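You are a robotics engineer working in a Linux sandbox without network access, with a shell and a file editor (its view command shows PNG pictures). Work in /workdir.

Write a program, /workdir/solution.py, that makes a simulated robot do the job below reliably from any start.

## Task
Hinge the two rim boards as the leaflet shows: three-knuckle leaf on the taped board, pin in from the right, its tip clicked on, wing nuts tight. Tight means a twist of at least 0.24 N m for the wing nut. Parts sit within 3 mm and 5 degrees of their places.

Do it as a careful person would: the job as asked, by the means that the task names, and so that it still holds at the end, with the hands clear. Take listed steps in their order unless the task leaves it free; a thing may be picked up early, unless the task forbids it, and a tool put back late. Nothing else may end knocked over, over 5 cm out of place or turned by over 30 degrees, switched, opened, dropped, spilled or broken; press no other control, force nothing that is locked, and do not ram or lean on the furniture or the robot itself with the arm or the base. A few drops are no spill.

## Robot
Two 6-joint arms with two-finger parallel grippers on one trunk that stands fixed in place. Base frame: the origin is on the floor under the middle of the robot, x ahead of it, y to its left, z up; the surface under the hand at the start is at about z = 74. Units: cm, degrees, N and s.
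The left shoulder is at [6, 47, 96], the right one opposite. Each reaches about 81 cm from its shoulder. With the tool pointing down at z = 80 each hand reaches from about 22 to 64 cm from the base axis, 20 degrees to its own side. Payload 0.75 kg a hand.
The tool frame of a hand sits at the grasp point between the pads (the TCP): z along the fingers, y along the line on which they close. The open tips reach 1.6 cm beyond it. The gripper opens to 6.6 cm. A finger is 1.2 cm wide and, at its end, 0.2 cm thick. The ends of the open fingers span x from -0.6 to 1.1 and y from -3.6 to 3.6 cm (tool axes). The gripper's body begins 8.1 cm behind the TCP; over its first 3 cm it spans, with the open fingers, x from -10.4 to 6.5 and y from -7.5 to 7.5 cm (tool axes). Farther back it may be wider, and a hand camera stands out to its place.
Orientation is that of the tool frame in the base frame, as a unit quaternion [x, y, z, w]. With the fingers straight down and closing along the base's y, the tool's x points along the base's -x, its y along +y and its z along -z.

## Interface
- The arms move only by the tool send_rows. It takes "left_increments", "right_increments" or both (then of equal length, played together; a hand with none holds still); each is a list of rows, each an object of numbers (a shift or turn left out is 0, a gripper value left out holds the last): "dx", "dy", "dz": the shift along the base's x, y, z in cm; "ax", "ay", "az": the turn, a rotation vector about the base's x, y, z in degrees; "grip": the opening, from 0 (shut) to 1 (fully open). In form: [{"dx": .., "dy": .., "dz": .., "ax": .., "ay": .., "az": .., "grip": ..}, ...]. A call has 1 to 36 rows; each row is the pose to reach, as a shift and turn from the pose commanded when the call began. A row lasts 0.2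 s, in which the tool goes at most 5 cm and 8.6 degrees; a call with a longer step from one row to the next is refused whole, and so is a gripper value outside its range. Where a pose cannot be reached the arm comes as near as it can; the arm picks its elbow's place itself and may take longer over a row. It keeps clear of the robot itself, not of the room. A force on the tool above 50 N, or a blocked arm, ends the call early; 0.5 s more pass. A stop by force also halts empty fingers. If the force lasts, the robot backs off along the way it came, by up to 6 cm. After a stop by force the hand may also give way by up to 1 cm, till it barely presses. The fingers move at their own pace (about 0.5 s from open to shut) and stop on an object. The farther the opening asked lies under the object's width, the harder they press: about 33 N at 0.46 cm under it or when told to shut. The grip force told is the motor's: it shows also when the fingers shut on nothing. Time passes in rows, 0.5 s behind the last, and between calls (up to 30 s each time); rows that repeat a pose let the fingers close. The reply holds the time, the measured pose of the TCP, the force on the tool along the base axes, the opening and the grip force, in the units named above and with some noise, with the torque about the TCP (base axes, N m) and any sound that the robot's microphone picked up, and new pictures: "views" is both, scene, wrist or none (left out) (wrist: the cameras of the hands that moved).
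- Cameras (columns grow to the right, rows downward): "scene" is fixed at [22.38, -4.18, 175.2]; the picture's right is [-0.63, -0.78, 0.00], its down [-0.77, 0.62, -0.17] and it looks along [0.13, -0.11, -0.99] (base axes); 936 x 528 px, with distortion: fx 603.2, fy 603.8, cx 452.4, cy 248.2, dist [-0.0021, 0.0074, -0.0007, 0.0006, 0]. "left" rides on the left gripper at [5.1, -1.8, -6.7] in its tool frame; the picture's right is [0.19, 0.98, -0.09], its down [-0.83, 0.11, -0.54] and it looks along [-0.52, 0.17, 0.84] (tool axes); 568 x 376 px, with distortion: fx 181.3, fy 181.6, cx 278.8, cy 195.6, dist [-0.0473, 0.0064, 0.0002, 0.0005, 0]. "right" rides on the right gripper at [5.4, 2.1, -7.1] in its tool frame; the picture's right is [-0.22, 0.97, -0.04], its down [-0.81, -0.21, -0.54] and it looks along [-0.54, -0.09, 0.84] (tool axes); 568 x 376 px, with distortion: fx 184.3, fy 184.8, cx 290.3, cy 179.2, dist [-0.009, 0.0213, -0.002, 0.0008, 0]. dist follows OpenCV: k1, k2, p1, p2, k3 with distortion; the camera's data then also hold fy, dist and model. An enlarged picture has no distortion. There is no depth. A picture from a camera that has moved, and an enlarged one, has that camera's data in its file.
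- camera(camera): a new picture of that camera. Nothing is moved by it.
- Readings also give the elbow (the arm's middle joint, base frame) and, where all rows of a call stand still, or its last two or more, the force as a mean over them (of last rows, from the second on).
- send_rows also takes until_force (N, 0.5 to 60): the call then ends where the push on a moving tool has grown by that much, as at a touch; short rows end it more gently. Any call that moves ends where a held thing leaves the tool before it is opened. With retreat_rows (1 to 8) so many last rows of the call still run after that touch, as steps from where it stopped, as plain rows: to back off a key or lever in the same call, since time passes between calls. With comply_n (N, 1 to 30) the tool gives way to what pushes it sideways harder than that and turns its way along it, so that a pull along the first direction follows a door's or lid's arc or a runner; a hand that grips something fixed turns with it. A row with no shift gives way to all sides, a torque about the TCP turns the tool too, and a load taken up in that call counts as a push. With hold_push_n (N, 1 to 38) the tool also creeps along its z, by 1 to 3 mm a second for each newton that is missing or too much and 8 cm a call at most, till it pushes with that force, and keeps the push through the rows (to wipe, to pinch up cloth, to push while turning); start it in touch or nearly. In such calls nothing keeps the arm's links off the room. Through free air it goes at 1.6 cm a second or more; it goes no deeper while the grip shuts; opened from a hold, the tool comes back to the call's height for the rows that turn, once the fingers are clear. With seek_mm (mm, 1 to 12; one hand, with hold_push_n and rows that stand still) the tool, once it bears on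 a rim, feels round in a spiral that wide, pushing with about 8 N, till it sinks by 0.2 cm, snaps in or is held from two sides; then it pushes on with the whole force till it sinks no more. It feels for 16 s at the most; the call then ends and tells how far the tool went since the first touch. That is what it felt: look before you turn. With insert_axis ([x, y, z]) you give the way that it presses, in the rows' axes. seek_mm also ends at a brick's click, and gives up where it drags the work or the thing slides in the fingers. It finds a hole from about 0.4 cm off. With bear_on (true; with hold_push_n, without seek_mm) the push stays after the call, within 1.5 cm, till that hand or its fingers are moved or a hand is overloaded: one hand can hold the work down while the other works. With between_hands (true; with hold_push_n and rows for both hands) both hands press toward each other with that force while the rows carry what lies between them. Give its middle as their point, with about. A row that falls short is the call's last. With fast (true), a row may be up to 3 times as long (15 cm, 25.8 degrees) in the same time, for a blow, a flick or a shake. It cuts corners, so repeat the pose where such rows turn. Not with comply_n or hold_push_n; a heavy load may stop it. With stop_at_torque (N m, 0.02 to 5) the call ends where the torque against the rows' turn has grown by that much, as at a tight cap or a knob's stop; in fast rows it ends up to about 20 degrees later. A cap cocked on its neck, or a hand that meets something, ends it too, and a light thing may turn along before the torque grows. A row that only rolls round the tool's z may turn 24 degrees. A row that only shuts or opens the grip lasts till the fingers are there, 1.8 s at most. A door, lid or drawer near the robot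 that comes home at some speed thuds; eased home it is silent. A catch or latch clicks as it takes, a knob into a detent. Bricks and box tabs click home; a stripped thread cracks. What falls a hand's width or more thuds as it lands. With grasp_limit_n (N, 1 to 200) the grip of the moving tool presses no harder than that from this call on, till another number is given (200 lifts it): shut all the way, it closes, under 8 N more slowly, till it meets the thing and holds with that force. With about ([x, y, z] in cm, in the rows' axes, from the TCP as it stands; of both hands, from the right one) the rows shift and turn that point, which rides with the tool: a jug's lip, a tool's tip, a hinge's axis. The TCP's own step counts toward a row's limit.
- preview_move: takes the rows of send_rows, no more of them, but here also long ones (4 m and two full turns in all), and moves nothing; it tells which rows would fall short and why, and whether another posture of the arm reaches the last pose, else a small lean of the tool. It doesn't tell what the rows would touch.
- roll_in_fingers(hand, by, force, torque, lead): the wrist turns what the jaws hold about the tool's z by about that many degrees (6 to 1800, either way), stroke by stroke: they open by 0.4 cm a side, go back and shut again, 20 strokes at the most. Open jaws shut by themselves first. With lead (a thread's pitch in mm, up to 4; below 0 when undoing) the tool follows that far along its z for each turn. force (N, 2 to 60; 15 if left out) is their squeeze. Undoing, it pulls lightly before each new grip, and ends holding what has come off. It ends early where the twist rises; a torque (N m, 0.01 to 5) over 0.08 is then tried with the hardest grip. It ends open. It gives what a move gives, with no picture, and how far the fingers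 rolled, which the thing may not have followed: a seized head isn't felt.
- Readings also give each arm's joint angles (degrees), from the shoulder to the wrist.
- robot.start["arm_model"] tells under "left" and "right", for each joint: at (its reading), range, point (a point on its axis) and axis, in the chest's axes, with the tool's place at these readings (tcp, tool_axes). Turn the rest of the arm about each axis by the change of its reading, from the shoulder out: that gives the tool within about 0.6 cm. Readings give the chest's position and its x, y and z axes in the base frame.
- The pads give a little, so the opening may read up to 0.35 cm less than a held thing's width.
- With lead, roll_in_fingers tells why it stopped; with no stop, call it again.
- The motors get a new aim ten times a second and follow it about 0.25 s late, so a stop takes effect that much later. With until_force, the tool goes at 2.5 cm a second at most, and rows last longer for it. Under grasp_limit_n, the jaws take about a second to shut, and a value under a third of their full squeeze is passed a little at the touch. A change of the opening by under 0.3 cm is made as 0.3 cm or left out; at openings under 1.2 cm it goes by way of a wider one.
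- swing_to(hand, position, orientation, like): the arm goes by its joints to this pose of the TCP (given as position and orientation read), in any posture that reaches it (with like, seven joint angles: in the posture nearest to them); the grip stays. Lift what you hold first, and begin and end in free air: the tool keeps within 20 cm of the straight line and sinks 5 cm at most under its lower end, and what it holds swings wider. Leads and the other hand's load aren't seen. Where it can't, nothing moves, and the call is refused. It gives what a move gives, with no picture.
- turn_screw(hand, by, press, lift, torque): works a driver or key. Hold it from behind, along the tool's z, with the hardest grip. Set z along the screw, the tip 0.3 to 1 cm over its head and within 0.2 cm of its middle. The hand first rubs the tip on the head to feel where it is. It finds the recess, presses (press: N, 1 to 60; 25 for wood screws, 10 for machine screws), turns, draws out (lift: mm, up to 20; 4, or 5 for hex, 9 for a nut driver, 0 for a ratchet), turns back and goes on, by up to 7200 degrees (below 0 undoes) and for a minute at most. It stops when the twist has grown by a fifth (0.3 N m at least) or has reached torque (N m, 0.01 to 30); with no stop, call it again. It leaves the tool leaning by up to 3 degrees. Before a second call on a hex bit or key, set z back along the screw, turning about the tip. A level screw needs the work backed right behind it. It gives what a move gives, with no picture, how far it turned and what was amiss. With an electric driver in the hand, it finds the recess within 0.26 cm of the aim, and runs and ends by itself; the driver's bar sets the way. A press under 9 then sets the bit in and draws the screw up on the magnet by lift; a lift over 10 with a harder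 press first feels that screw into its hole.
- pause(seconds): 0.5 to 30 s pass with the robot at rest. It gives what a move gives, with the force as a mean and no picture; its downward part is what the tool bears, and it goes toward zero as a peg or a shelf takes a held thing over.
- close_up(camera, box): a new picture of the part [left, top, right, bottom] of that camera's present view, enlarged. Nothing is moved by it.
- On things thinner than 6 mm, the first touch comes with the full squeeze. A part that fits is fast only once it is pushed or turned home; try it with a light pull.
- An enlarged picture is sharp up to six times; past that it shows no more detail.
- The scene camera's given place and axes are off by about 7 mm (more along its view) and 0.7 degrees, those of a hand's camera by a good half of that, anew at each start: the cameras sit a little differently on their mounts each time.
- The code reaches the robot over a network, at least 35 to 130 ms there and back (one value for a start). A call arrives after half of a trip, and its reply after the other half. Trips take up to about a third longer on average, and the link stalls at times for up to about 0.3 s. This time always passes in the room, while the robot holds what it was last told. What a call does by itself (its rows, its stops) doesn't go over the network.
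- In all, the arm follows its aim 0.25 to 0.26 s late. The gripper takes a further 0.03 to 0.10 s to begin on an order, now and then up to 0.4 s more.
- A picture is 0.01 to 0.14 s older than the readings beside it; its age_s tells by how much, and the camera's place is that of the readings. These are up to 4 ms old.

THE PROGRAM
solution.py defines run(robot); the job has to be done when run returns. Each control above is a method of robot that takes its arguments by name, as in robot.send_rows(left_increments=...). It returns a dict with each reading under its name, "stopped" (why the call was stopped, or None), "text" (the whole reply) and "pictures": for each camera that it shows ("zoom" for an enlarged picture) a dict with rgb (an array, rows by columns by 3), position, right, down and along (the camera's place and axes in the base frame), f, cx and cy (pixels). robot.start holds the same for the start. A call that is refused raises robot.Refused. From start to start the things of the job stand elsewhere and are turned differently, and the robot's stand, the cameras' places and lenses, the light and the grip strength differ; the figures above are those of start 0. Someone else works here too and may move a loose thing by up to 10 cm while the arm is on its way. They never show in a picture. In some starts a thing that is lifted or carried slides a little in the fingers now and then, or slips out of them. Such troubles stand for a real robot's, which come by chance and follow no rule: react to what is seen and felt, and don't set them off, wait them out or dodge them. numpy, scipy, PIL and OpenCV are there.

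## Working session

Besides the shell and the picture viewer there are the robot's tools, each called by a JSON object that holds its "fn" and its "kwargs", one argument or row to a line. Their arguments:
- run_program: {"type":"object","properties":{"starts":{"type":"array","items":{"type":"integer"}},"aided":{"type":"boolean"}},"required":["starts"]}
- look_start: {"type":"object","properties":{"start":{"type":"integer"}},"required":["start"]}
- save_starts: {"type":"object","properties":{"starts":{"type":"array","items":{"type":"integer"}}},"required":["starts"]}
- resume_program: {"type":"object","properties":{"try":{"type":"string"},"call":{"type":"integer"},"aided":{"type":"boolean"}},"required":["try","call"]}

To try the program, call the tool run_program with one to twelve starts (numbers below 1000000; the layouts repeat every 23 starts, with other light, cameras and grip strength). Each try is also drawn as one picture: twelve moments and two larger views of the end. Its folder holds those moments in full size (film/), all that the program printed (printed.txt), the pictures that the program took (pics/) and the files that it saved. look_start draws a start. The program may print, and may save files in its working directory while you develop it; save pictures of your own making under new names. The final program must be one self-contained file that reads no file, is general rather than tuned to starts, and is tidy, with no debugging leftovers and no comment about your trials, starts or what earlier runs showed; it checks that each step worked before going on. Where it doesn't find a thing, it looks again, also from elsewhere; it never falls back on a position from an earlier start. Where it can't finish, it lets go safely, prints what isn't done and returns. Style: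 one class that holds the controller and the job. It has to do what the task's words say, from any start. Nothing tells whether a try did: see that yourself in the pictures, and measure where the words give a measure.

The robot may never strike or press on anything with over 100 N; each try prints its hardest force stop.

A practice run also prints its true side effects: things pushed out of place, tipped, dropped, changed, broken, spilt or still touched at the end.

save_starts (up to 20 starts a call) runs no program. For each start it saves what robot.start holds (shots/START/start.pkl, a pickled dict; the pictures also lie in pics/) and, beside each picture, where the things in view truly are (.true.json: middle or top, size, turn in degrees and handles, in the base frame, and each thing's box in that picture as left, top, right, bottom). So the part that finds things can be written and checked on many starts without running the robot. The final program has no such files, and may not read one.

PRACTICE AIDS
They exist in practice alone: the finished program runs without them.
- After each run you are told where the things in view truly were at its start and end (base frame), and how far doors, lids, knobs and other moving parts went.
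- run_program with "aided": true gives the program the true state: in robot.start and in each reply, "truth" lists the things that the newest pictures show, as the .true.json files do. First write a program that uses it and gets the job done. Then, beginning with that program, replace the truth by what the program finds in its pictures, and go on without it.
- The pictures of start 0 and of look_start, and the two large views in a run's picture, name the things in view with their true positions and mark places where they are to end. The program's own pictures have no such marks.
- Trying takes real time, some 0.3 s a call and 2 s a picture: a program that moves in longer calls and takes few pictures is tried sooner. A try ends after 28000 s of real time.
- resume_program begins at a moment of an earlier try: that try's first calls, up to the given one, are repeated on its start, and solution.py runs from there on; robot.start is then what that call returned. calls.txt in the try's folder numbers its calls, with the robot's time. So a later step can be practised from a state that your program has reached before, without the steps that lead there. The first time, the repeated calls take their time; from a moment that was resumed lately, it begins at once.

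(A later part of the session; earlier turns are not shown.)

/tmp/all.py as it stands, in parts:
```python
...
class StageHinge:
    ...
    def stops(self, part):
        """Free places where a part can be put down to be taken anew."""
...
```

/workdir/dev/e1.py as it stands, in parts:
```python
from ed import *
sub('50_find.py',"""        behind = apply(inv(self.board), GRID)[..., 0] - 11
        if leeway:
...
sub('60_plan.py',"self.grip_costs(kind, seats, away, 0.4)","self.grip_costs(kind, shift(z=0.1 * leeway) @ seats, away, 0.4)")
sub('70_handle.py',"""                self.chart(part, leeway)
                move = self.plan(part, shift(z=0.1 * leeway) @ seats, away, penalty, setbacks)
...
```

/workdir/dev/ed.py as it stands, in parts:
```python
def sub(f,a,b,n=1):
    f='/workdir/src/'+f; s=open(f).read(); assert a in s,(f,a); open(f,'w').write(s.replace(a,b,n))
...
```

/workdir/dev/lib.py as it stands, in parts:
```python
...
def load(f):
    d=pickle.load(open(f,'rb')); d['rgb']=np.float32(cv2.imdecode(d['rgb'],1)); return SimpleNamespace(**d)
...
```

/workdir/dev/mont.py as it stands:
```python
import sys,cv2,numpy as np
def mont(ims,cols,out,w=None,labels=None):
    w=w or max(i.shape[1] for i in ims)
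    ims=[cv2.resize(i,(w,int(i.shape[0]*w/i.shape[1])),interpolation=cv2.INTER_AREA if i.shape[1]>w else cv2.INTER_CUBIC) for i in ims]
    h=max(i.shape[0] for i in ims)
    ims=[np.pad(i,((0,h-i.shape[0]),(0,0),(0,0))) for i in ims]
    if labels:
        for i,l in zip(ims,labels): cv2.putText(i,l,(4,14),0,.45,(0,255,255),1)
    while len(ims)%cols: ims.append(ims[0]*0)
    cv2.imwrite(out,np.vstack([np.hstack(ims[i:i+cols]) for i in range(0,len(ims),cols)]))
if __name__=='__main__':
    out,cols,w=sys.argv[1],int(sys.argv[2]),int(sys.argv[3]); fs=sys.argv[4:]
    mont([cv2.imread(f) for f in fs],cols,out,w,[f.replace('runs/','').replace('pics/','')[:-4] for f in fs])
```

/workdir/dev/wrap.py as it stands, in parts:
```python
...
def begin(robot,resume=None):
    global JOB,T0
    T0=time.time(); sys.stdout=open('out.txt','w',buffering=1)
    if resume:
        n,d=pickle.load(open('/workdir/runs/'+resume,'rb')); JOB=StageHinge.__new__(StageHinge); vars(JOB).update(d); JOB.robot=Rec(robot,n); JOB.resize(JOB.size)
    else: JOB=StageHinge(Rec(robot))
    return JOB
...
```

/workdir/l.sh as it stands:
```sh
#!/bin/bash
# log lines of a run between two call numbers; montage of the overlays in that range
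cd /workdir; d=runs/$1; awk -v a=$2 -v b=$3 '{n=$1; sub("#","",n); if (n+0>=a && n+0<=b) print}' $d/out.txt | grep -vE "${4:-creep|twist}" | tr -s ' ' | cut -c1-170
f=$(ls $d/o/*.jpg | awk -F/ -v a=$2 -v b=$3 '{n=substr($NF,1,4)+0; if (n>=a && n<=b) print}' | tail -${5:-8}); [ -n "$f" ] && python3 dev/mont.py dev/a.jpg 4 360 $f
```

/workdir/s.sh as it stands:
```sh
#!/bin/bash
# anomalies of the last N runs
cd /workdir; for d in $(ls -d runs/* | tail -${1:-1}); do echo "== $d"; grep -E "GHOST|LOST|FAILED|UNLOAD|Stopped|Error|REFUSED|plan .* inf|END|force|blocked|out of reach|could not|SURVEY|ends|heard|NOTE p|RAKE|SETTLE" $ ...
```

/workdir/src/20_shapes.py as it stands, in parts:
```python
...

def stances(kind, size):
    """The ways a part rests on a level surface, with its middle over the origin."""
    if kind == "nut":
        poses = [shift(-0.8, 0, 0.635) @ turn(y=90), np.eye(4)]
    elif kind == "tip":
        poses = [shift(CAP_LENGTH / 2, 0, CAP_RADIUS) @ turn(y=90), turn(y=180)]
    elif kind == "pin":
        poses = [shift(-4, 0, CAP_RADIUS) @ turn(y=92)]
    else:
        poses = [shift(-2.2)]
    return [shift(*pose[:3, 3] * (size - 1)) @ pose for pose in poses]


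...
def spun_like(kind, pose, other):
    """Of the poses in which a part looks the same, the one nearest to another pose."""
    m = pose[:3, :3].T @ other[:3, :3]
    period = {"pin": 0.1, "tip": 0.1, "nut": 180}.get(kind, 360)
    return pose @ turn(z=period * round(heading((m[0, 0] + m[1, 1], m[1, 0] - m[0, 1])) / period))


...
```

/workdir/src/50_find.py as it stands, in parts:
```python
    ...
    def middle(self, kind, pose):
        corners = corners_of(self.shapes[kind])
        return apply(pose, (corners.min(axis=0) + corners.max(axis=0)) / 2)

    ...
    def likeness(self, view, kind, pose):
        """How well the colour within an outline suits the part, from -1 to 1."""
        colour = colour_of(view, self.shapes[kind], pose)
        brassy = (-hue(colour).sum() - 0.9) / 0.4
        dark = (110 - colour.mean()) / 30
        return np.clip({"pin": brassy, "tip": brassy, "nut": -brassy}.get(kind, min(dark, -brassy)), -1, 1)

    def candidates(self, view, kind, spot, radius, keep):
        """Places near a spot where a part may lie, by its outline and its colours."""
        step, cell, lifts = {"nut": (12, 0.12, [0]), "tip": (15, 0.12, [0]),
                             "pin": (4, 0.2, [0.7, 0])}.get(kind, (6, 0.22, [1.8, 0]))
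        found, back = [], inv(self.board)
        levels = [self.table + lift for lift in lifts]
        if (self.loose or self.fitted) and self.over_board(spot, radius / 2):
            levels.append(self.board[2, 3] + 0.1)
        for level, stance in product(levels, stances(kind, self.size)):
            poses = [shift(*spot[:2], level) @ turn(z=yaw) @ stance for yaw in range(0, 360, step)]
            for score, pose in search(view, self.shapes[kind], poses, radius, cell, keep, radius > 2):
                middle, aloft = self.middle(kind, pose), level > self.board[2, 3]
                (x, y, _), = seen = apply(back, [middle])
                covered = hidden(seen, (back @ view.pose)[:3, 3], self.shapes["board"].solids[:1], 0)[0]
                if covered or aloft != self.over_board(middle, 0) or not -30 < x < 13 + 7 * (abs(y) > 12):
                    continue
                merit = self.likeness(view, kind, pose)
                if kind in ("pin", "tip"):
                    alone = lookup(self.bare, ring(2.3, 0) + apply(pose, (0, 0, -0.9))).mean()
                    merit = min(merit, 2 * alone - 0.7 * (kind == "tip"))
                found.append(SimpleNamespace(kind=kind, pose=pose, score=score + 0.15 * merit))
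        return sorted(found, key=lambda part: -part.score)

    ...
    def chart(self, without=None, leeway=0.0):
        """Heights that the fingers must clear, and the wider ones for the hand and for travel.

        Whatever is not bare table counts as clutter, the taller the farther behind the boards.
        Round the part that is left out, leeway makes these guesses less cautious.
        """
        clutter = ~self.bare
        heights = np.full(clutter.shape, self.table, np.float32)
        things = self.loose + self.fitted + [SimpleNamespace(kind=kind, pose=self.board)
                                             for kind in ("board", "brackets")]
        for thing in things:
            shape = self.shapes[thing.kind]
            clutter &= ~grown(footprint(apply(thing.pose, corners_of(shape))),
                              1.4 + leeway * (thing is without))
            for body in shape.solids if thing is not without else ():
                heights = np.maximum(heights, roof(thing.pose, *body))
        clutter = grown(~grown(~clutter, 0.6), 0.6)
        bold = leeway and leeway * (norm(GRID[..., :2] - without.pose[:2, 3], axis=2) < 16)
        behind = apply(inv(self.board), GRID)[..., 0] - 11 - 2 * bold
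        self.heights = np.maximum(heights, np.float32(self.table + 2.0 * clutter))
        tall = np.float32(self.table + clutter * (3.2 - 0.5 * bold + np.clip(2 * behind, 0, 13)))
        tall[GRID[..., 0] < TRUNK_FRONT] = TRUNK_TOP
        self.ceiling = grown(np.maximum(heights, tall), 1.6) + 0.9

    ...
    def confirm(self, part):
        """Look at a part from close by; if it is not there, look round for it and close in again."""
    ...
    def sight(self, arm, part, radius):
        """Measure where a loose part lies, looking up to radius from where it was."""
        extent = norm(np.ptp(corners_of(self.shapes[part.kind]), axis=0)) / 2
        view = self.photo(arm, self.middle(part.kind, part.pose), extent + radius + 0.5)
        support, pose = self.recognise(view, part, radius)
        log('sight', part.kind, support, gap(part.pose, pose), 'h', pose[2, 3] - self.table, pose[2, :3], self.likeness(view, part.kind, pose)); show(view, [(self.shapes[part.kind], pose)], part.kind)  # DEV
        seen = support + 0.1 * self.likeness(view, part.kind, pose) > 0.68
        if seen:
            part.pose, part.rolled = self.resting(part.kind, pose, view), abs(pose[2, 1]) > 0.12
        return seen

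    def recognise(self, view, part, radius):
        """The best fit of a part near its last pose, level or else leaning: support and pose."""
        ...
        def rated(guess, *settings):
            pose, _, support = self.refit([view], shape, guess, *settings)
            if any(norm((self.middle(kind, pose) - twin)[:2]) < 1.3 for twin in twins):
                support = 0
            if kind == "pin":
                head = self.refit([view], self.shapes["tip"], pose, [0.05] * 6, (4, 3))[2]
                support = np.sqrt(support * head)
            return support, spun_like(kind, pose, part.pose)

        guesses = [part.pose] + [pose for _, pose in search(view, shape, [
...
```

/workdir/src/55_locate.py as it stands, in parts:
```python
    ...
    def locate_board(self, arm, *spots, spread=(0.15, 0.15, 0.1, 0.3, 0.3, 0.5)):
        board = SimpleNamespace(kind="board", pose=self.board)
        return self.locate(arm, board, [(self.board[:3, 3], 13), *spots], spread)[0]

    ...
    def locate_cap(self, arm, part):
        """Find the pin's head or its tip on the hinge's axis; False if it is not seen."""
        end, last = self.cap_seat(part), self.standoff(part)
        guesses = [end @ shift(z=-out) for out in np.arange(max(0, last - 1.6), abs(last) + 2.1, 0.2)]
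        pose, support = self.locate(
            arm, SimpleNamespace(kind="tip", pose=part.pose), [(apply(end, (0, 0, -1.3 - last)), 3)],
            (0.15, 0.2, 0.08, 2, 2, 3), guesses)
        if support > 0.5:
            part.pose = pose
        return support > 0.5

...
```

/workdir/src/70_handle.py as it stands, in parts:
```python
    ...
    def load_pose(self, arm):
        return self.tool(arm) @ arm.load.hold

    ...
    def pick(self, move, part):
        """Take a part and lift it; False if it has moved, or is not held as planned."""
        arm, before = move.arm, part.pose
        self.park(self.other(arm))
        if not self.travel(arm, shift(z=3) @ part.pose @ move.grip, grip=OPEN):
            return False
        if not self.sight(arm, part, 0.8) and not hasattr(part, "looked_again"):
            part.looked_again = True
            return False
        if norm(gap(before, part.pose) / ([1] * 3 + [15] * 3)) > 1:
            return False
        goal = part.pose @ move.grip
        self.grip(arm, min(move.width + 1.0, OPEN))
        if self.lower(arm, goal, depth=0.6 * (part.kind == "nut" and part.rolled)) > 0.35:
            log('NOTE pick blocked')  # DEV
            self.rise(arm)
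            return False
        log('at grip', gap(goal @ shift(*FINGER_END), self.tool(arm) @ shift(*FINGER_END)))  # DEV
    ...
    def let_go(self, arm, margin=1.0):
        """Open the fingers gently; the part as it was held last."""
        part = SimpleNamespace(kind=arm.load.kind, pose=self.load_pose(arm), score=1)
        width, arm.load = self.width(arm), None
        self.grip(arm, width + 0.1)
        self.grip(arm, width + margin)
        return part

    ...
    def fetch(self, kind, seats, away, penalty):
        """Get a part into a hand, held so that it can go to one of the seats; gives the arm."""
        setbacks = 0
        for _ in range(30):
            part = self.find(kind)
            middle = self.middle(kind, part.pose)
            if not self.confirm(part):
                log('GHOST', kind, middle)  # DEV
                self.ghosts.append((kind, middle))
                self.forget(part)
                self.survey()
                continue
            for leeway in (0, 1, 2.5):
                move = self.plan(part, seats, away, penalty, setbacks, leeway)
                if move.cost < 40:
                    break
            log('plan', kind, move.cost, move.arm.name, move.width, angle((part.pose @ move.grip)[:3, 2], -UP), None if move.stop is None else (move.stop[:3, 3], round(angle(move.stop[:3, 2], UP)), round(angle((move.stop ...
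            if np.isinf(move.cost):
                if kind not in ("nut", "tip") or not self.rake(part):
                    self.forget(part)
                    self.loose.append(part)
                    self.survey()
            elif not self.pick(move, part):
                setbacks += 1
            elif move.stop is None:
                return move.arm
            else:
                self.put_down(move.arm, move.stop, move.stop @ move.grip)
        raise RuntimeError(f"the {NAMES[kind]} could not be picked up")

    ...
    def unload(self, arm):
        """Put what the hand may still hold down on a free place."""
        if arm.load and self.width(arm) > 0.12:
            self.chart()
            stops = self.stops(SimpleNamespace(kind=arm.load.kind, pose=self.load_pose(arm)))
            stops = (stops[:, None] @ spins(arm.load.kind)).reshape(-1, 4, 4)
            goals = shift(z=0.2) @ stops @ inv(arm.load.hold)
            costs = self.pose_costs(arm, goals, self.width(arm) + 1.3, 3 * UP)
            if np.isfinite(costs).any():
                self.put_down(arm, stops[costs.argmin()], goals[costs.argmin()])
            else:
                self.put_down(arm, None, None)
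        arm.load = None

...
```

{"fn": "run_program", "kwargs": {
  "starts": [167,163,174,152,153,154,155,157,159,160]
}}

```text
start 167: the program ran to its end; ended at 2471 s after 1498 calls; force stops 3, the hardest at 50 N; side effects: none; picture: runs/054_start167/film.png
truly, at the start (base frame, cm): three-knuckle stage hinge leaf middle [55.7, 19.6, 77.3], turned 22.0 degrees; two-knuckle stage hinge leaf middle [65.4, 9.7, 77.3], turned -78.0 degrees; ball-head pin middle [38.6, 1.9, 76.3], turned -10.0 degrees; pin tip middle [53.6, 7.2, 75.7], turned 130.0 degrees; wing nut middle [50.5, -14.8, 75.4], turned 139.0 degrees; wing nut middle [41.6, -22.1, 75.4], turned 169.0 degrees; wing nut middle [52.9, -19.9, 75.4], turned -121.0 degrees; wing nut middle [55.3, -24.3, 75.4], turned -74.0 degrees; pin rest middle [38.4, 2.1, 75.7], turned -148.0 degrees
truly, at the end (base frame, cm): three-knuckle stage hinge leaf middle [57.2, -7.1, 79.4], turned -125.0 degrees; two-knuckle stage hinge leaf middle [53.5, -4.5, 79.4], turned -125.0 degrees; ball-head pin middle [55.2, -6.1, 79.5], turned 145.0 degrees; pin tip middle [58.7, -1.2, 79.5], turned -35.0 degrees; wing nut middle [60.0, -5.5, 79.9], turned -55.0 degrees; wing nut middle [54.3, -1.4, 79.9], turned -45.0 degrees; wing nut middle [50.8, -6.3, 79.9], turned -23.0 degrees; wing nut middle [56.5, -10.3, 79.9], turned -76.0 degrees

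start 163: the program ran to its end; ended at 2016 s after 1159 calls; force stops 0; side effects: none; picture: runs/054_start163/film.png
truly, at the start (base frame, cm): three-knuckle stage hinge leaf middle [36.2, 27.8, 77.1], turned -88.0 degrees; two-knuckle stage hinge leaf middle [48.0, 29.9, 77.1], turned 164.0 degrees; ball-head pin middle [29.4, -0.1, 76.1], turned -21.0 degrees; pin tip middle [26.1, 17.3, 75.3], turned -171.0 degrees; wing nut middle [37.9, -1.4, 75.1], turned -22.0 degrees; wing nut middle [35.2, -9.8, 75.1], turned 27.0 degrees; wing nut middle [55.5, 1.5, 75.1], turned -161.0 degrees; wing nut middle [50.6, -6.1, 75.1], turned 97.0 degrees; pin rest middle [29.3, -0.3, 75.5], turned -111.0 degrees; leaf rest middle [41.6, 29.2, 75.4], turned -80.0 degrees; cross screwdriver middle [31.7, 43.7, 76.0], turned -19.0 degrees; cross-head screw middle [38.7, 50.2, 76.5], turned -63.0 degrees; cross-head screw middle [41.9, 51.9, 76.5], turned -63.0 degrees; leaflet middle [72.1, 11.1, 87.9], turned -89.0 degrees; screw block middle [43.6, 52.7, 75.5], turned -63.0 degrees; cross-head screw middle [45.2, 53.6, 76.5], turned -63.0 degrees
truly, at the end (base frame, cm): three-knuckle stage hinge leaf middle [45.9, 12.0, 79.3], turned -84.0 degrees; two-knuckle stage hinge leaf middle [41.3, 11.5, 79.3], turned -84.0 degrees; ball-head pin middle [43.6, 11.4, 79.4], turned -174.0 degrees; pin tip middle [43.0, 17.5, 79.4], turned 7.0 degrees; wing nut middle [46.9, 15.2, 79.7], turned 6.0 degrees; wing nut middle [39.7, 14.4, 79.7], turned -8.0 degrees; wing nut middle [47.5, 9.0, 79.7], turned 176.0 degrees; wing nut middle [40.3, 8.3, 79.7], turned -12.0 degrees; cross screwdriver middle [31.7, 43.7, 76.0], turned -19.0 degrees; cross-head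 screw middle [38.7, 50.2, 76.5], turned -63.0 degrees; cross-head screw middle [41.9, 51.9, 76.5], turned -63.0 degrees; screw block middle [43.6, 52.7, 75.5], turned -63.0 degrees; cross-head screw middle [45.2, 53.6, 76.5], turned -63.0 degrees; wedge middle [23.5, 64.8, 75.4], turned 26.0 degrees; cross-head screw middle [48.4, 55.2, 76.5], turned -63.0 degrees; leaf rest middle [41.6, 29.2, 75.4], turned -80.0 degrees

start 174: the program ran to its end; ended at 2427 s after 2108 calls; force stops 1, the hardest at 50 N; side effects: hg tip is still touched; picture: runs/054_start174/film.png
truly, at the start (base frame, cm): three-knuckle stage hinge leaf middle [42.5, 23.4, 75.6], turned 150.0 degrees; two-knuckle stage hinge leaf middle [53.1, 22.2, 75.6], turned 126.0 degrees; ball-head pin middle [28.6, -0.1, 74.5], turned -6.0 degrees; pin tip middle [34.2, 15.4, 73.8], turned -32.0 degrees; wing nut middle [31.8, -10.9, 73.7], turned -165.0 degrees; wing nut middle [32.1, -17.5, 73.7], turned 22.0 degrees; wing nut middle [58.4, -10.2, 73.7], turned 66.0 degrees; wing nut middle [40.7, -22.3, 73.7], turned 104.0 degrees; pin rest middle [28.6, -0.3, 74.0], turned -96.0 degrees; leaf rest middle [47.9, 22.3, 74.0], turned -96.0 degrees; cross screwdriver middle [49.2, 32.2, 74.6], turned -8.0 degrees; cross-head screw middle [46.3, 41.0, 75.0], turned -89.0 degrees; cross-head screw middle [49.7, 41.0, 75.0], turned -89.0 degrees; screw block middle [51.4, 41.1, 74.1], turned -89.0 degrees; cross-head screw middle [53.1, 41.1, 75.0], turned -89.0 degrees; cross-head screw middle [56.4, 41.1, 75.0], turned -89.0 degrees
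truly, at the end (base frame, cm): three-knuckle stage hinge leaf middle [49.8, -0.2, 77.4], turned -99.0 degrees; two-knuckle stage hinge leaf middle [45.7, 0.3, 77.4], turned -97.0 degrees; ball-head pin middle [49.2, -1.0, 77.3], turned 174.0 degrees; pin tip middle [26.6, 46.8, 96.8], turned 79.0 degrees; wing nut middle [31.8, -10.9, 73.7], turned -165.0 degrees; wing nut middle [32.1, -17.5, 73.7], turned 22.0 degrees; wing nut middle [58.4, -10.2, 73.7], turned 66.0 degrees; wing nut middle [40.7, -22.3, 73.7], turned 104.0 degrees; cross-head screw middle [46.3, 41.0, 75.0], turned -89.0 degrees; wedge middle [45.4, 51.6, 73.9], turned -8.0 degrees; cross-head screw middle [49.7, 41.0, 75.0], turned -89.0 degrees; screw block middle [51.4, 41.1, 74.1], turned -89.0 degrees; eye hook middle [38.6, 69.3, 75.2], turned -128.0 degrees; cross screwdriver middle [49.2, 32.2, 74.6], turned -8.0 degrees; cross-head screw middle [53.1, 41.1, 75.0], turned -89.0 degrees; cross-head screw middle [56.4, 41.1, 75.0], turned -89.0 degrees

start 152: the program ran to its end; ended at 2319 s after 1307 calls; force stops 0; side effects: none; picture: runs/054_start152/film.png
truly, at the start (base frame, cm): three-knuckle stage hinge leaf middle [41.7, 23.0, 77.0], turned -45.0 degrees; two-knuckle stage hinge leaf middle [52.6, 25.4, 77.0], turned -66.0 degrees; ball-head pin middle [32.0, -8.8, 75.9], turned -172.0 degrees; pin tip middle [29.7, 6.2, 75.3], turned -151.0 degrees; wing nut middle [36.8, -0.7, 75.0], turned 55.0 degrees; wing nut middle [41.3, -17.4, 75.0], turned 75.0 degrees; wing nut middle [57.4, -9.2, 75.0], turned 166.0 degrees; wing nut middle [47.1, -12.4, 75.0], turned -123.0 degrees; pin rest middle [32.2, -9.1, 75.4], turned -82.0 degrees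; leaf rest middle [47.4, 24.0, 75.3], turned -77.0 degrees; cross screwdriver middle [42.2, 33.3, 76.0], turned 9.0 degrees; cross-head screw middle [43.3, 44.9, 76.5], turned -97.0 degrees; cross-head screw middle [47.1, 44.4, 76.5], turned -97.0 degrees; cross-head screw middle [50.9, 43.9, 76.5], turned -97.0 degrees; screw block middle [49.0, 44.2, 75.4], turned -97.0 degrees; cross-head screw middle [54.7, 43.4, 76.5], turned -97.0 degrees
truly, at the end (base frame, cm): three-knuckle stage hinge leaf middle [52.9, 4.4, 79.1], turned -86.0 degrees; two-knuckle stage hinge leaf middle [48.4, 4.0, 79.1], turned -85.0 degrees; ball-head pin middle [50.7, 3.9, 79.1], turned -175.0 degrees; pin tip middle [50.2, 9.8, 79.1], turned 3.0 degrees; wing nut middle [47.5, 0.8, 79.5], turned 9.0 degrees; wing nut middle [46.9, 6.8, 79.5], turned -2.0 degrees; wing nut middle [53.9, 7.5, 79.5], turned 41.0 degrees; wing nut middle [54.5, 1.5, 79.5], turned -127.0 degrees; wedge middle [31.6, 47.9, 75.3], turned 22.0 degrees; eye hook middle [29.7, 59.6, 76.8], turned -57.0 degrees; cross-head screw middle [43.3, 44.9, 76.5], turned -97.0 degrees; cross-head screw middle [47.1, 44.4, 76.5], turned -97.0 degrees; cross screwdriver middle [42.2, 33.3, 76.0], turned 9.0 degrees; screw block middle [49.0, 44.2, 75.4], turned -97.0 degrees; cross-head screw middle [50.9, 43.9, 76.5], turned -97.0 degrees; cross-head screw middle [54.7, 43.4, 76.5], turned -97.0 degrees

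start 153: the program ran to its end; ended at 2708 s after 1566 calls; force stops 0; side effects: none; picture: runs/054_start153/film.png
truly, at the start (base frame, cm): three-knuckle stage hinge leaf middle [37.7, 30.5, 76.5], turned -173.0 degrees; two-knuckle stage hinge leaf middle [50.6, 31.5, 76.5], turned 79.0 degrees; ball-head pin middle [32.1, 9.8, 75.6], turned -17.0 degrees; pin tip middle [28.9, 20.8, 74.8], turned -105.0 degrees; wing nut middle [39.4, -3.5, 74.7], turned 165.0 degrees; wing nut middle [34.0, -2.5, 74.7], turned 171.0 degrees; wing nut middle [44.9, -1.5, 74.7], turned -127.0 degrees; wing nut middle [47.6, -8.7, 74.7], turned -17.0 degrees; leaf rest middle [44.8, 30.8, 74.9], turned -92.0 degrees; cross screwdriver middle [42.6, 40.7, 75.5], turned 1.0 degrees; cross-head screw middle [40.5, 50.0, 75.9], turned -89.0 degrees; cross-head screw middle [43.9, 50.0, 75.9], turned -89.0 degrees; cross-head screw middle [47.2, 50.1, 75.9], turned -89.0 degrees; screw block middle [45.5, 50.1, 75.0], turned -89.0 degrees; pin rest middle [32.0, 9.5, 75.0], turned -107.0 degrees; cross-head screw middle [50.5, 50.2, 75.9], turned -89.0 degrees
truly, at the end (base frame, cm): three-knuckle stage hinge leaf middle [52.4, 13.5, 78.7], turned -85.0 degrees; two-knuckle stage hinge leaf middle [47.9, 13.1, 78.7], turned -85.0 degrees; ball-head pin middle [50.2, 13.0, 78.8], turned -175.0 degrees; pin tip middle [49.7, 18.8, 78.7], turned 6.0 degrees; wing nut middle [53.9, 10.6, 79.1], turned 130.0 degrees; wing nut middle [46.4, 15.9, 79.1], turned 51.0 degrees; wing nut middle [47.0, 10.0, 79.1], turned 133.0 degrees; wing nut middle [53.4, 16.5, 79.1], turned -33.0 degrees; cross-head screw middle [40.5, 50.0, 75.9], turned -89.0 degrees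; cross screwdriver middle [42.6, 40.7, 75.5], turned 1.0 degrees; cross-head screw middle [43.9, 50.0, 75.9], turned -89.0 degrees; wedge middle [34.1, 61.3, 74.8], turned -6.0 degrees; screw block middle [45.5, 50.1, 75.0], turned -89.0 degrees; cross-head screw middle [47.2, 50.1, 75.9], turned -89.0 degrees; eye hook middle [28.3, 69.3, 76.1], turned -95.0 degrees; cross-head screw middle [50.5, 50.2, 75.9], turned -89.0 degrees

start 154: the program ran to its end; ended at 2270 s after 952 calls; force stops 0; side effects: none; picture: runs/054_start154/film.png
truly, at the start (base frame, cm): three-knuckle stage hinge leaf middle [46.8, 13.5, 76.4], turned 95.0 degrees; two-knuckle stage hinge leaf middle [60.4, 11.8, 76.4], turned -77.0 degrees; ball-head pin middle [29.8, -19.4, 75.5], turned -10.0 degrees; pin tip middle [38.9, -6.8, 74.7], turned 169.0 degrees; wing nut middle [36.7, -18.3, 74.5], turned -164.0 degrees; wing nut middle [46.0, -34.1, 74.5], turned -23.0 degrees; wing nut middle [48.5, -20.4, 74.5], turned 51.0 degrees; wing nut middle [43.9, -25.1, 74.5], turned -4.0 degrees; pin rest middle [29.7, -19.7, 74.9], turned -100.0 degrees; leaf rest middle [53.6, 12.6, 74.7], turned -102.0 degrees; cross screwdriver middle [47.9, 24.3, 75.3], turned -12.0 degrees; leaflet middle [76.9, -15.2, 86.6], turned -89.0 degrees
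truly, at the end (base frame, cm): three-knuckle stage hinge leaf middle [54.2, -9.4, 78.7], turned -100.0 degrees; two-knuckle stage hinge leaf middle [49.5, -8.7, 78.7], turned -100.0 degrees; ball-head pin middle [51.8, -9.3, 78.8], turned 170.0 degrees; pin tip middle [40.0, -0.6, 74.6], turned -138.0 degrees; wing nut middle [36.7, -18.3, 74.5], turned -164.0 degrees; wing nut middle [46.0, -34.1, 74.5], turned -23.0 degrees; wing nut middle [48.5, -20.4, 74.5], turned 51.0 degrees; wing nut middle [43.9, -25.1, 74.5], turned -4.0 degrees; wedge middle [43.5, 37.5, 74.7], turned -27.0 degrees; eye hook middle [50.2, 52.9, 76.0], turned -73.0 degrees; pin rest middle [29.7, -19.7, 74.9], turned -100.0 degrees; cross screwdriver middle [47.9, 24.3, 75.3], turned -12.0 degrees; hanger block middle [64.3, 59.3, 78.1], turned 170.0 degrees

start 155: the program ran to its end; ended at 2133 s after 1300 calls; force stops 0; side effects: none; picture: runs/054_start155/film.png
truly, at the start (base frame, cm): three-knuckle stage hinge leaf middle [43.7, 9.5, 77.4], turned 72.0 degrees; two-knuckle stage hinge leaf middle [53.5, 6.8, 77.4], turned -72.0 degrees; ball-head pin middle [26.9, -14.8, 76.4], turned -8.0 degrees; pin tip middle [29.6, 6.1, 75.6], turned -57.0 degrees; wing nut middle [31.3, -23.0, 75.5], turned -5.0 degrees; wing nut middle [25.8, -33.2, 75.5], turned 14.0 degrees; wing nut middle [38.9, -27.5, 75.5], turned -92.0 degrees; wing nut middle [48.1, -33.6, 75.5], turned -64.0 degrees; pin rest middle [26.7, -15.1, 75.8], turned -98.0 degrees; leaf rest middle [48.4, 7.8, 75.7], turned -103.0 degrees; cross screwdriver middle [49.7, 17.8, 76.4], turned -12.0 degrees; leaflet middle [73.4, -18.5, 89.1], turned -95.0 degrees; cross-head screw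 middle [50.5, 27.0, 76.9], turned -108.0 degrees; cross-head screw middle [54.1, 25.8, 76.9], turned -108.0 degrees; screw block middle [55.8, 25.2, 75.9], turned -108.0 degrees; cross-head screw middle [57.6, 24.6, 76.9], turned -108.0 degrees
truly, at the end (base frame, cm): three-knuckle stage hinge leaf middle [49.4, -14.3, 79.7], turned -103.0 degrees; two-knuckle stage hinge leaf middle [44.8, -13.4, 79.7], turned -102.0 degrees; ball-head pin middle [47.1, -14.1, 79.8], turned 167.0 degrees; pin tip middle [48.4, -8.0, 79.7], turned 164.0 degrees; wing nut middle [51.3, -11.6, 80.1], turned -155.0 degrees; wing nut middle [44.2, -10.1, 80.1], turned -124.0 degrees; wing nut middle [42.9, -16.2, 80.1], turned -11.0 degrees; wing nut middle [50.1, -17.7, 80.1], turned -154.0 degrees; wedge middle [44.9, 35.4, 75.7], turned -19.0 degrees; eye hook middle [48.8, 54.5, 77.2], turned -114.0 degrees; cross-head screw middle [50.5, 27.0, 76.9], turned -108.0 degrees; pin rest middle [26.8, -15.1, 75.8], turned -98.0 degrees; cross-head screw middle [54.1, 25.8, 76.9], turned -108.0 degrees; hanger block middle [62.4, 53.9, 79.5], turned 168.0 degrees; cross screwdriver middle [49.7, 17.8, 76.4], turned -12.0 degrees; screw block middle [55.8, 25.2, 75.9], turned -108.0 degrees

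start 157: the program ran to its end; ended at 2325 s after 1256 calls; force stops 2, the hardest at 70 N; side effects: none; picture: runs/054_start157/film.png
truly, at the start (base frame, cm): three-knuckle stage hinge leaf middle [49.1, 18.9, 75.9], turned 57.0 degrees; two-knuckle stage hinge leaf middle [58.0, 17.2, 75.9], turned -113.0 degrees; ball-head pin middle [37.7, -5.6, 74.8], turned 6.0 degrees; pin tip middle [42.4, 12.4, 74.0], turned -8.0 degrees; wing nut middle [35.1, -17.4, 73.9], turned -48.0 degrees; wing nut middle [47.5, -13.2, 73.9], turned 81.0 degrees; wing nut middle [56.8, -19.5, 73.9], turned -81.0 degrees; wing nut middle [49.8, -22.5, 73.9], turned 131.0 degrees; pin rest middle [37.7, -5.8, 74.2], turned -84.0 degrees; leaf rest middle [53.3, 18.2, 74.2], turned -103.0 degrees; cross screwdriver middle [51.1, 36.1, 74.9], turned -39.0 degrees
truly, at the end (base frame, cm): three-knuckle stage hinge leaf middle [55.3, 1.6, 77.9], turned -95.0 degrees; two-knuckle stage hinge leaf middle [50.8, 1.9, 77.9], turned -95.0 degrees; ball-head pin middle [53.0, 1.4, 78.0], turned 175.0 degrees; pin tip middle [53.6, 7.4, 78.0], turned 164.0 degrees; wing nut middle [56.7, 4.4, 78.3], turned -52.0 degrees; wing nut middle [49.8, 4.9, 78.3], turned 122.0 degrees; wing nut middle [49.3, -1.0, 78.3], turned -35.0 degrees; wing nut middle [56.3, -1.6, 78.3], turned 10.0 degrees; cross screwdriver middle [51.1, 36.1, 74.9], turned -39.0 degrees; wedge middle [45.3, 52.8, 74.2], turned 27.0 degrees; leaf rest middle [53.3, 18.2, 74.2], turned -103.0 degrees; cross-head screw middle [56.8, 41.6, 75.4], turned -113.0 degrees; pin rest middle [37.6, -5.9, 74.2], turned -85.0 degrees

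start 159: the program ran to its end; ended at 2255 s after 1251 calls; force stops 1, the hardest at 53 N; side effects: none; picture: runs/054_start159/film.png
truly, at the start (base frame, cm): three-knuckle stage hinge leaf middle [47.9, 21.2, 75.5], turned 89.0 degrees; two-knuckle stage hinge leaf middle [58.0, 17.4, 75.5], turned 77.0 degrees; ball-head pin middle [29.1, -11.3, 74.5], turned 5.0 degrees; pin tip middle [37.1, 0.6, 73.8], turned -83.0 degrees; wing nut middle [39.1, -13.6, 73.7], turned 115.0 degrees; wing nut middle [52.5, -17.5, 73.7], turned -117.0 degrees; wing nut middle [48.5, -10.7, 73.7], turned -129.0 degrees; wing nut middle [43.6, -16.9, 73.7], turned 179.0 degrees; pin rest middle [29.1, -11.6, 74.0], turned -85.0 degrees; leaf rest middle [54.1, 18.8, 74.0], turned -109.0 degrees; cross screwdriver middle [48.6, 31.6, 74.6], turned -8.0 degrees; cross-head screw middle [48.9, 39.7, 75.0], turned -111.0 degrees; cross-head screw middle [52.1, 38.5, 75.0], turned -111.0 degrees; cross-head screw middle [55.4, 37.2, 75.0], turned -111.0 degrees; screw block middle [53.8, 37.8, 74.1], turned -111.0 degrees; cross-head screw middle [58.7, 36.0, 75.0], turned -111.0 degrees
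truly, at the end (base frame, cm): three-knuckle stage hinge leaf middle [50.9, 1.2, 77.3], turned -103.0 degrees; two-knuckle stage hinge leaf middle [46.9, 2.1, 77.3], turned -103.0 degrees; ball-head pin middle [48.8, 1.3, 77.4], turned 168.0 degrees; pin tip middle [50.0, 6.6, 77.4], turned 168.0 degrees; wing nut middle [51.4, -1.7, 77.7], turned -46.0 degrees; wing nut middle [46.3, 4.9, 77.7], turned -11.0 degrees; wing nut middle [52.6, 3.6, 77.7], turned -9.0 degrees; wing nut middle [45.2, -0.4, 77.7], turned -94.0 degrees; wedge middle [44.7, 54.9, 73.9], turned 32.0 degrees; cross-head screw middle [48.9, 39.7, 75.0], turned -111.0 degrees; cross screwdriver middle [48.6, 31.6, 74.6], turned -8.0 degrees; cross-head screw middle [52.1, 38.5, 75.0], turned -111.0 degrees; screw block middle [53.8, 37.8, 74.1], turned -111.0 degrees; eye hook middle [45.7, 69.1, 75.3], turned -113.0 degrees; cross-head screw middle [55.4, 37.2, 75.0], turned -111.0 degrees; cross-head screw middle [58.7, 36.0, 75.0], turned -111.0 degrees

start 160: the program ran to its end; ended at 3598 s after 1781 calls; force stops 11, the hardest at 69 N; side effects: none; picture: runs/054_start160/film.png
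truly, at the start (base frame, cm): three-knuckle stage hinge leaf middle [37.2, 18.5, 76.3], turned 91.0 degrees; two-knuckle stage hinge leaf middle [48.9, 19.6, 76.3], turned 73.0 degrees; ball-head pin middle [31.7, -19.8, 75.2], turned 158.0 degrees; pin tip middle [31.8, 2.9, 74.6], turned 147.0 degrees; wing nut middle [33.1, -7.7, 74.4], turned -141.0 degrees; wing nut middle [39.6, -19.0, 74.4], turned -98.0 degrees; wing nut middle [44.9, -12.4, 74.4], turned -87.0 degrees; wing nut middle [46.4, -17.1, 74.4], turned -97.0 degrees; leaf rest middle [43.6, 18.7, 74.6], turned -89.0 degrees; pin rest middle [31.9, -20.7, 74.7], turned -59.0 degrees; cross screwdriver middle [34.4, 27.8, 75.4], turned 0.0 degrees; cross-head screw middle [36.5, 36.5, 75.8], turned -91.0 degrees; cross-head screw middle [40.3, 36.5, 75.8], turned -91.0 degrees; cross-head screw middle [44.1, 36.5, 75.8], turned -91.0 degrees; screw block middle [42.2, 36.5, 74.8], turned -91.0 degrees; cross-head screw middle [47.9, 36.4, 75.8], turned -91.0 degrees
truly, at the end (base frame, cm): three-knuckle stage hinge leaf middle [47.5, -2.0, 78.3], turned -86.0 degrees; two-knuckle stage hinge leaf middle [43.1, -2.4, 78.3], turned -86.0 degrees; ball-head pin middle [45.3, -2.5, 78.4], turned -176.0 degrees; pin tip middle [44.9, 3.4, 78.4], turned -176.0 degrees; wing nut middle [41.7, 0.4, 78.7], turned 61.0 degrees; wing nut middle [49.0, -4.9, 78.7], turned 81.0 degrees; wing nut middle [48.5, 1.0, 78.7], turned -170.0 degrees; wing nut middle [42.2, -5.4, 78.7], turned 93.0 degrees; wedge middle [27.5, 48.5, 74.6], turned 63.0 degrees; eye hook middle [30.7, 58.6, 76.1], turned -63.0 degrees; cross-head screw middle [36.5, 36.5, 75.8], turned -91.0 degrees; cross-head screw middle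 [40.3, 36.5, 75.8], turned -91.0 degrees; cross-head screw middle [44.1, 36.5, 75.8], turned -91.0 degrees; screw block middle [42.2, 36.5, 74.8], turned -91.0 degrees; cross screwdriver middle [34.4, 27.8, 75.4], turned 0.0 degrees; cross-head screw middle [47.9, 36.4, 75.8], turned -91.0 degrees
```

```bash
cd /workdir && ./s.sh 10 600 | grep -v '^$'
```

```text
== runs/054_start152
#99 SURVEY| #377 ['heard: snap']|#536 SURVEY|#1045 GHOST nut [46.49 34. 75.24]|#1076 SURVEY|#1082 GHOST nut [49.22 34.3 75.24]|#1109 SURVEY|#1122 GHOST nut [47.5 34.1 75.94]|#1152 SURVEY|#1154 inf nut|#1154 RAKE 1.195|#1305 SETTLE -0.017|#1307 END 9 t 2318.7 real 2187|
== runs/054_start153
#99 SURVEY|#210 NOTE pick blocked|#229 NOTE pick blocked|#254 NOTE pick blocked|#279 NOTE pick blocked|#310 NOTE pick blocked|#342 NOTE pick blocked|#374 NOTE pick blocked|#393 NOTE pick blocked| #782 ['heard: snap']|#861 NOTE pick blocked|#1563 SETTLE -0.019|#1566 END 9 t 2708.0 real 2532|
== runs/054_start154
#99 SURVEY|#248 OFFER FAILED leaf2|#269 OFFER FAILED leaf2|#406 LOST AT PICK 0.0 1.583|#427 LOST AT PICK 0.0 1.583|#444 LOST AT PICK 0.0 1.583|#462 LOST AT PICK 0.0 1.583|#480 LOST AT PICK 0.0 1.583|#499 LOST AT PICK 0.0 1.583|#519 LOST AT PICK 0.0 1.583|#538 LOST AT PICK 0.0 1.583|#556 LOST AT PICK 0.0 1.583|#574 LOST AT PICK 0.0 1.583|#596 LOST AT PICK 0.0 1.583|#618 LOST AT PICK 0.0 1.583|#641 LOST AT PICK 0.0 1.583|#657 LOST AT PICK 0.0 1.583|#676 LOST AT PICK 0.0 1.583|#705 LOST AT PICK 0.0 1.583|#725 LOST AT PICK 0.0 1.583|#746 LOST AT PICK 0.0 1.583|#764 LOST AT PICK 0.0 1.583|#783 LOST
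== runs/054_start155
#100 SURVEY| #517 ['(left hand): the arm was blocked (hand on something outside)']|#537 ends 0.567| #617 ['heard: snap']|#1179 OFFER FAILED nut|#1298 SETTLE 0.009|#1300 END 9 t 2132.7 real 2143|
== runs/054_start157
#104 SURVEY| #330 ['(right hand) 50 N| #471 ['heard: snap']| #758 ['(right hand) 70 N|#1254 SETTLE -0.01|#1256 END 9 t 2325.4 real 2276|
== runs/054_start159
#100 SURVEY|#138 OFFER FAILED leaf3|#138 UNLOAD leaf3 1.55|#191 OFFER FAILED leaf3|#367 inf tip|#367 RAKE 0.733| #375 ['(left hand) 53 N|#380 inf tip|#380 RAKE 0.735|#496 OFFER FAILED tip| #546 ['heard: snap']|#1249 SETTLE -0.039|#1251 END 9 t 2254.6 real 2293|
== runs/054_start160
#97 SURVEY|#116 UNLOAD leaf3 0.0|#146 SURVEY|#239 OFFER FAILED leaf3| #461 ["left OOR the arm would meet the robot's body; short by 0.4 cm and 0.0 degrees)"]|#461 NOTE pick blocked| #471 ['(left hand) 53 N|#471 NOTE pick blocked| #481 ['(left hand) 52 N|#481 NOTE pick blocked| #491 ['(left hand) 61 N|#491 NOTE pick blocked| #500 ['(left hand) 59 N|#500 NOTE pick blocked| #509 ['(left hand) 69 N|#509 NOTE pick blocked| #518 ['(left hand) 53 N|#518 NOTE pick blocked| #526 ['(left hand) 63 N|#526 NOTE pick blocked| #534 ['(left hand) 68 N|#534 NOTE pick blocked| #543 ['(left hand) 64 N|#543 NOTE 
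== runs/054_start163
#98 SURVEY| #383 ['heard: snap']|#558 inf nut|#558 RAKE 2.76|#807 OFFER FAILED nut|#1036 OFFER FAILED nut|#1157 SETTLE 0.002|#1159 END 9 t 2016.3 real 1957|
== runs/054_start167
#100 SURVEY|#199 NOTE pick blocked|#261 OFFER FAILED leaf2|#282 OFFER FAILED leaf2| #464 ['(left hand) 50 N|#464 NOTE pick blocked| #472 ['(left hand) 50 N|#472 NOTE pick blocked| #667 ['heard: snap']| #675 ['(right hand) 50 N|#1496 SETTLE 0.006|#1498 END 9 t 2470.8 real 2433|
== runs/054_start174
#98 SURVEY|#193 OFFER FAILED leaf2|#277 NOTE pin start failed|#476 OFFER FAILED tip| #527 ['(left hand): the arm was blocked']| #647 ['(left hand): the arm was blocked (hand on something outside)']| #858 ['(left hand): the arm was blocked (hand on something outside)']| #974 ['(left hand): the arm was blocked (hand on something outside)']| #1081 ['(right hand) 50 N| #1189 ['(left hand): the arm was blocked (hand on something outside)']| #1298 ['(left hand): the arm was blocked (hand on something outside)']| #1403 ['(left hand): the arm was blocked (hand on something outside)']| #1505 ['(left ha
```

```bash
cd /workdir && ./l.sh 054_start154 388 446 "creep" 8; grep -E "^#40[0-5] " runs/054_start154/out.txt | tr -s ' ' | cut -c1-90
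```

```text
#390 sight tip 0.304 [ 0.24 -0.04 0.23 -2.06 -10.39 0.91] h 1.055 [-0.99 -0. 0.17] 1.0
#393 sight tip 0.342 [ 0.49 1.13 0.12 -1.19 -6.11 1.11] h 0.944 [-1. -0. 0.09] 1.0
#395 sight tip 0.882 [ 4.49 -1.93 3.49 16.89 86.93 -2.99] h 4.314 [-0.01 -0.03 -1. ] 0.261
#397 sight tip 0.672 [ 0.03 -0.12 -0.43 -10.59 1.98 -0.11] h 3.675 [-0.02 -0.22 -0.98] 0.359
#397 plan tip 5.201 left 1.583 59.474 None
#399 sight tip 0.397 [-0.72 0.47 0.53 17.61 -8.44 1.26] h 4.634 [-0.09 0.11 -0.99] -1.0
#405 at grip [-0.04 0.02 0. 0.15 0.29 0.25]
#406 LOST AT PICK 0.0 1.583
#412 sight tip 0.601 [ 0.74 -0.16 -0.22 3.2 -8.93 1.88] h 3.892 [-0.16 -0.13 -0.98] 0.664
#414 sight tip 0.814 [ 0.74 -0.2 0.65 7.31 -19.59 4.11] h 4.758 [-0.32 -0.02 -0.95] 0.589
#416 sight tip 0.635 [ 0.01 0.1 -0.37 -3.52 -0.74 -1.14] h 4.384 [-0.34 -0.08 -0.94] 0.603
#416 plan tip 5.452 left 1.583 55.44 None
#419 sight tip 0.585 [ 0.11 -0.26 -1.11 -13.85 2.17 -5.14] h 3.194 [-0.35 -0.32 -0.88] 0.3
#426 at grip [ 0.02 0. 0.02 -0.06 -0.12 -0.02]
#427 LOST AT PICK 0.0 1.583
#433 sight tip 0.629 [-0.72 0.08 -0.42 10.38 20.56 0.32] h 3.884 [ 0.04 0.02 -1. ] 0.657
#433 plan tip 6.004 left 1.583 57.563 None
#436 sight tip 0.37 [-0.74 0.63 0.63 3.39 -4.26 -0.22] h 4.612 [-0.03 0.1 -0.99] -1.0
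#443 at grip [-0.04 0.07 0.05 0.37 0.26 0.05]
#444 LOST AT PICK 0.0 1.583
#401 creep sink 0.72 [ 0. -0.] 0.0 [-0.03 0.53 0.56]
#402 creep sink 0.456 [ 0. -0.02] 0.0 [-0.03 0.55 0.41]
#403 creep sink 0.498 [-0. 0.05] 0.152 [-0.03 0.39 0.46]
#404 creep sink 0.223 [ 0.02 -0.01] 0.0 [0.01 0.4 0.63]
#405 creep sink 0.003 [ 0.04 -0.02] 0.0 [-0.06 0.56 0.43]
#405 at grip [-0.04 0.02 0. 0.15 0.29 0.25]
```

```bash
cd /workdir && d=runs/054_start154; ./l.sh 054_start154 355 388 "creep" 1 | tail -8; python3 dev/mont.py dev/a.jpg 4 360 $(ls $d/o/03[6-9]*tip.jpg | tail -8)
```

```text
#380 pin short -0.047
#385 locate tip [ -0.03 -0.01 0.05 -12.13 -68.13 -0.09] 0.866
#385 standoff -0.067
#385 CHECKPOINT s3 t 649.7 real 992
#387 sight tip 0.862 [-0.07 -0.04 0.11 0.18 0.87 3.97] h 0.902 [-1. -0. -0.02] 1.0
#387 plan tip 5.161 left 1.583 29.116 None
```

View /workdir/dev/a.jpg

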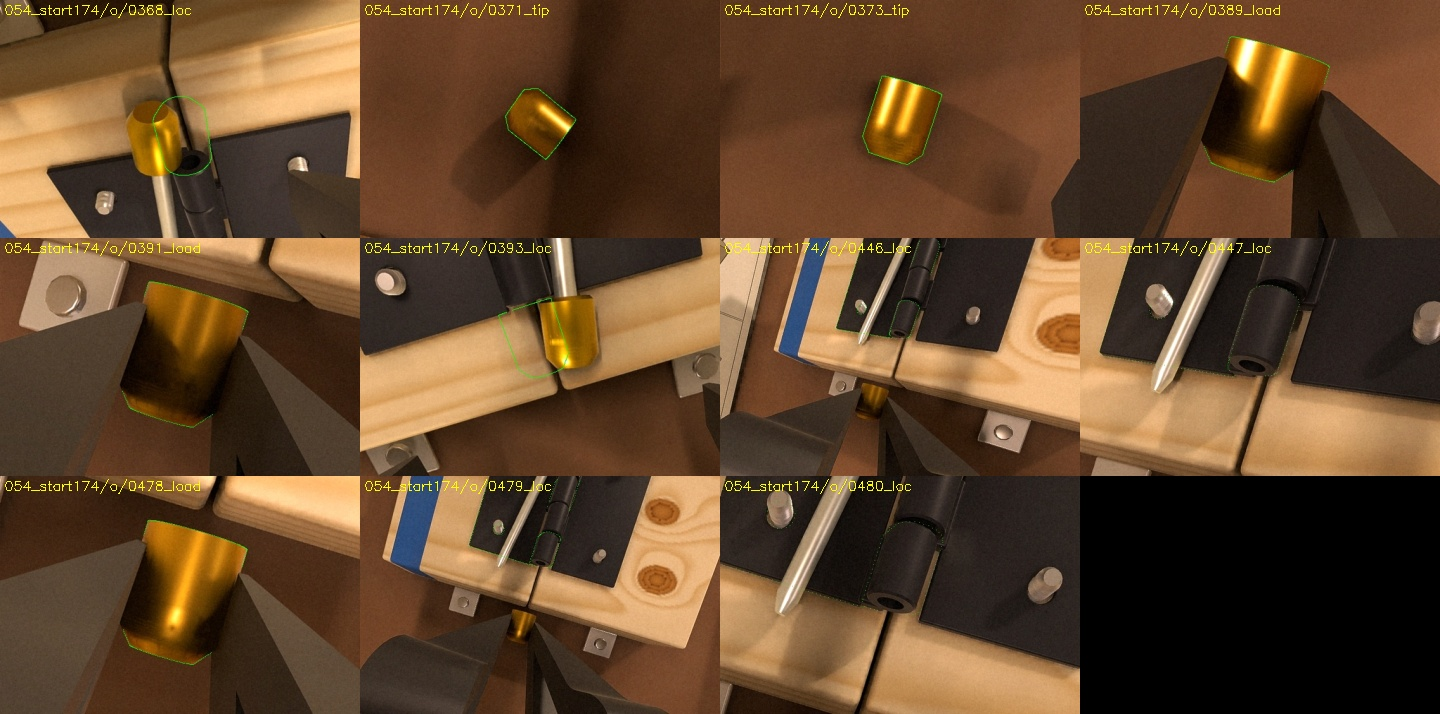

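```bash
cd /workdir && python3 - <<'E'
import sys; sys.path.insert(0,'/workdir/dev')
from ed import *
sub('70_handle.py','''        if not self.sight(arm, part, 0.8) and not hasattr(part, "looked_again"):
            part.looked_again = True
            return False
''','''        if not self.sight(arm, part, 0.8):
            part.unseen += 1
            if part.unseen != 2:
                return False
''')
sub('70_handle.py','if not self.confirm(part):','if part.unseen > 2 or not self.confirm(part):')
sub('70_handle.py','part = SimpleNamespace(kind=arm.load.kind, pose=self.load_pose(arm), score=1)','part = make_part(arm.load.kind, self.load_pose(arm))')
sub('70_handle.py','self.stops(SimpleNamespace(kind=arm.load.kind, pose=self.load_pose(arm)))','self.stops(make_part(arm.load.kind, self.load_pose(arm)))')
sub('50_find.py','SimpleNamespace(kind=kind, pose=pose, score=score + 0.15 * merit)','make_part(kind, pose, score + 0.15 * merit)')
sub('50_find.py','''[SimpleNamespace(kind=kind, pose=self.board)
                                             for kind in ("board", "brackets")]''','[make_part(kind, self.board) for kind in ("board", "brackets")]')
sub('55_locate.py','SimpleNamespace(kind="board", pose=self.board)','make_part("board", self.board)')
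sub('55_locate.py','SimpleNamespace(kind="tip", pose=part.pose)','make_part("tip", part.pose)')
sub('20_shapes.py','def stances(kind, size):','''def make_part(kind, pose, score=1.0):
    """A thing that has been seen; unseen counts how often a hand about to take it missed it."""
    return SimpleNamespace(kind=kind, pose=pose, score=score, rolled=False, unseen=0)


def stances(kind, size):''')
sub('50_find.py','''            return support, spun_like(kind, pose, part.pose)
''','''            climb = abs(self.middle(kind, pose) - self.middle(kind, part.pose))[2] > 2.5
            support += 0.1 * (self.likeness(view, kind, pose) - 1 - climb)
            return support, spun_like(kind, pose, part.pose)
''')
sub('50_find.py','''        seen = support + 0.1 * self.likeness(view, part.kind, pose) > 0.68
        if seen:''','''        if support > 0.58:''')
sub('50_find.py','''        return seen

''','''        return support > 0.58

''')
E
sed -i 's/JOB.robot=Rec(robot,n); JOB.resize(JOB.size)/JOB.robot=Rec(robot,n); JOB.resize(JOB.size); [vars(p).setdefault("unseen",0) for p in JOB.loose]/' dev/wrap.py
./l.sh 054_start174 255 540 "creep|twist|squeeze|sight|at grip|at drop|locate leaf3|load" 12 | cut -c1-120 | tail -24
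```

```text
#277 NOTE pin start failed
#363 pin short 0.03
#368 locate tip [ -0.44 -0.06 -0.36 -12.99 -69.95 -4.63] 0.501
#368 standoff 0.18
#368 CHECKPOINT s3 t 610.3 real 951
#371 plan tip 3.814 left 1.383 31.874 None
#391 bear right 0.501 [ 0.92 -0. 1.17] [ 0.98 -0. 0.19]
#393 locate tip [-0.13 0.11 -0.02 0.44 -0.03 5.8 ] 0.449
#475 tip short 1.258
#476 OFFER FAILED tip
#502 tip short -0.012
 #527 ['stopped in row 1 (left hand): the arm was blocked; the commanded pose is now the measured one']
```

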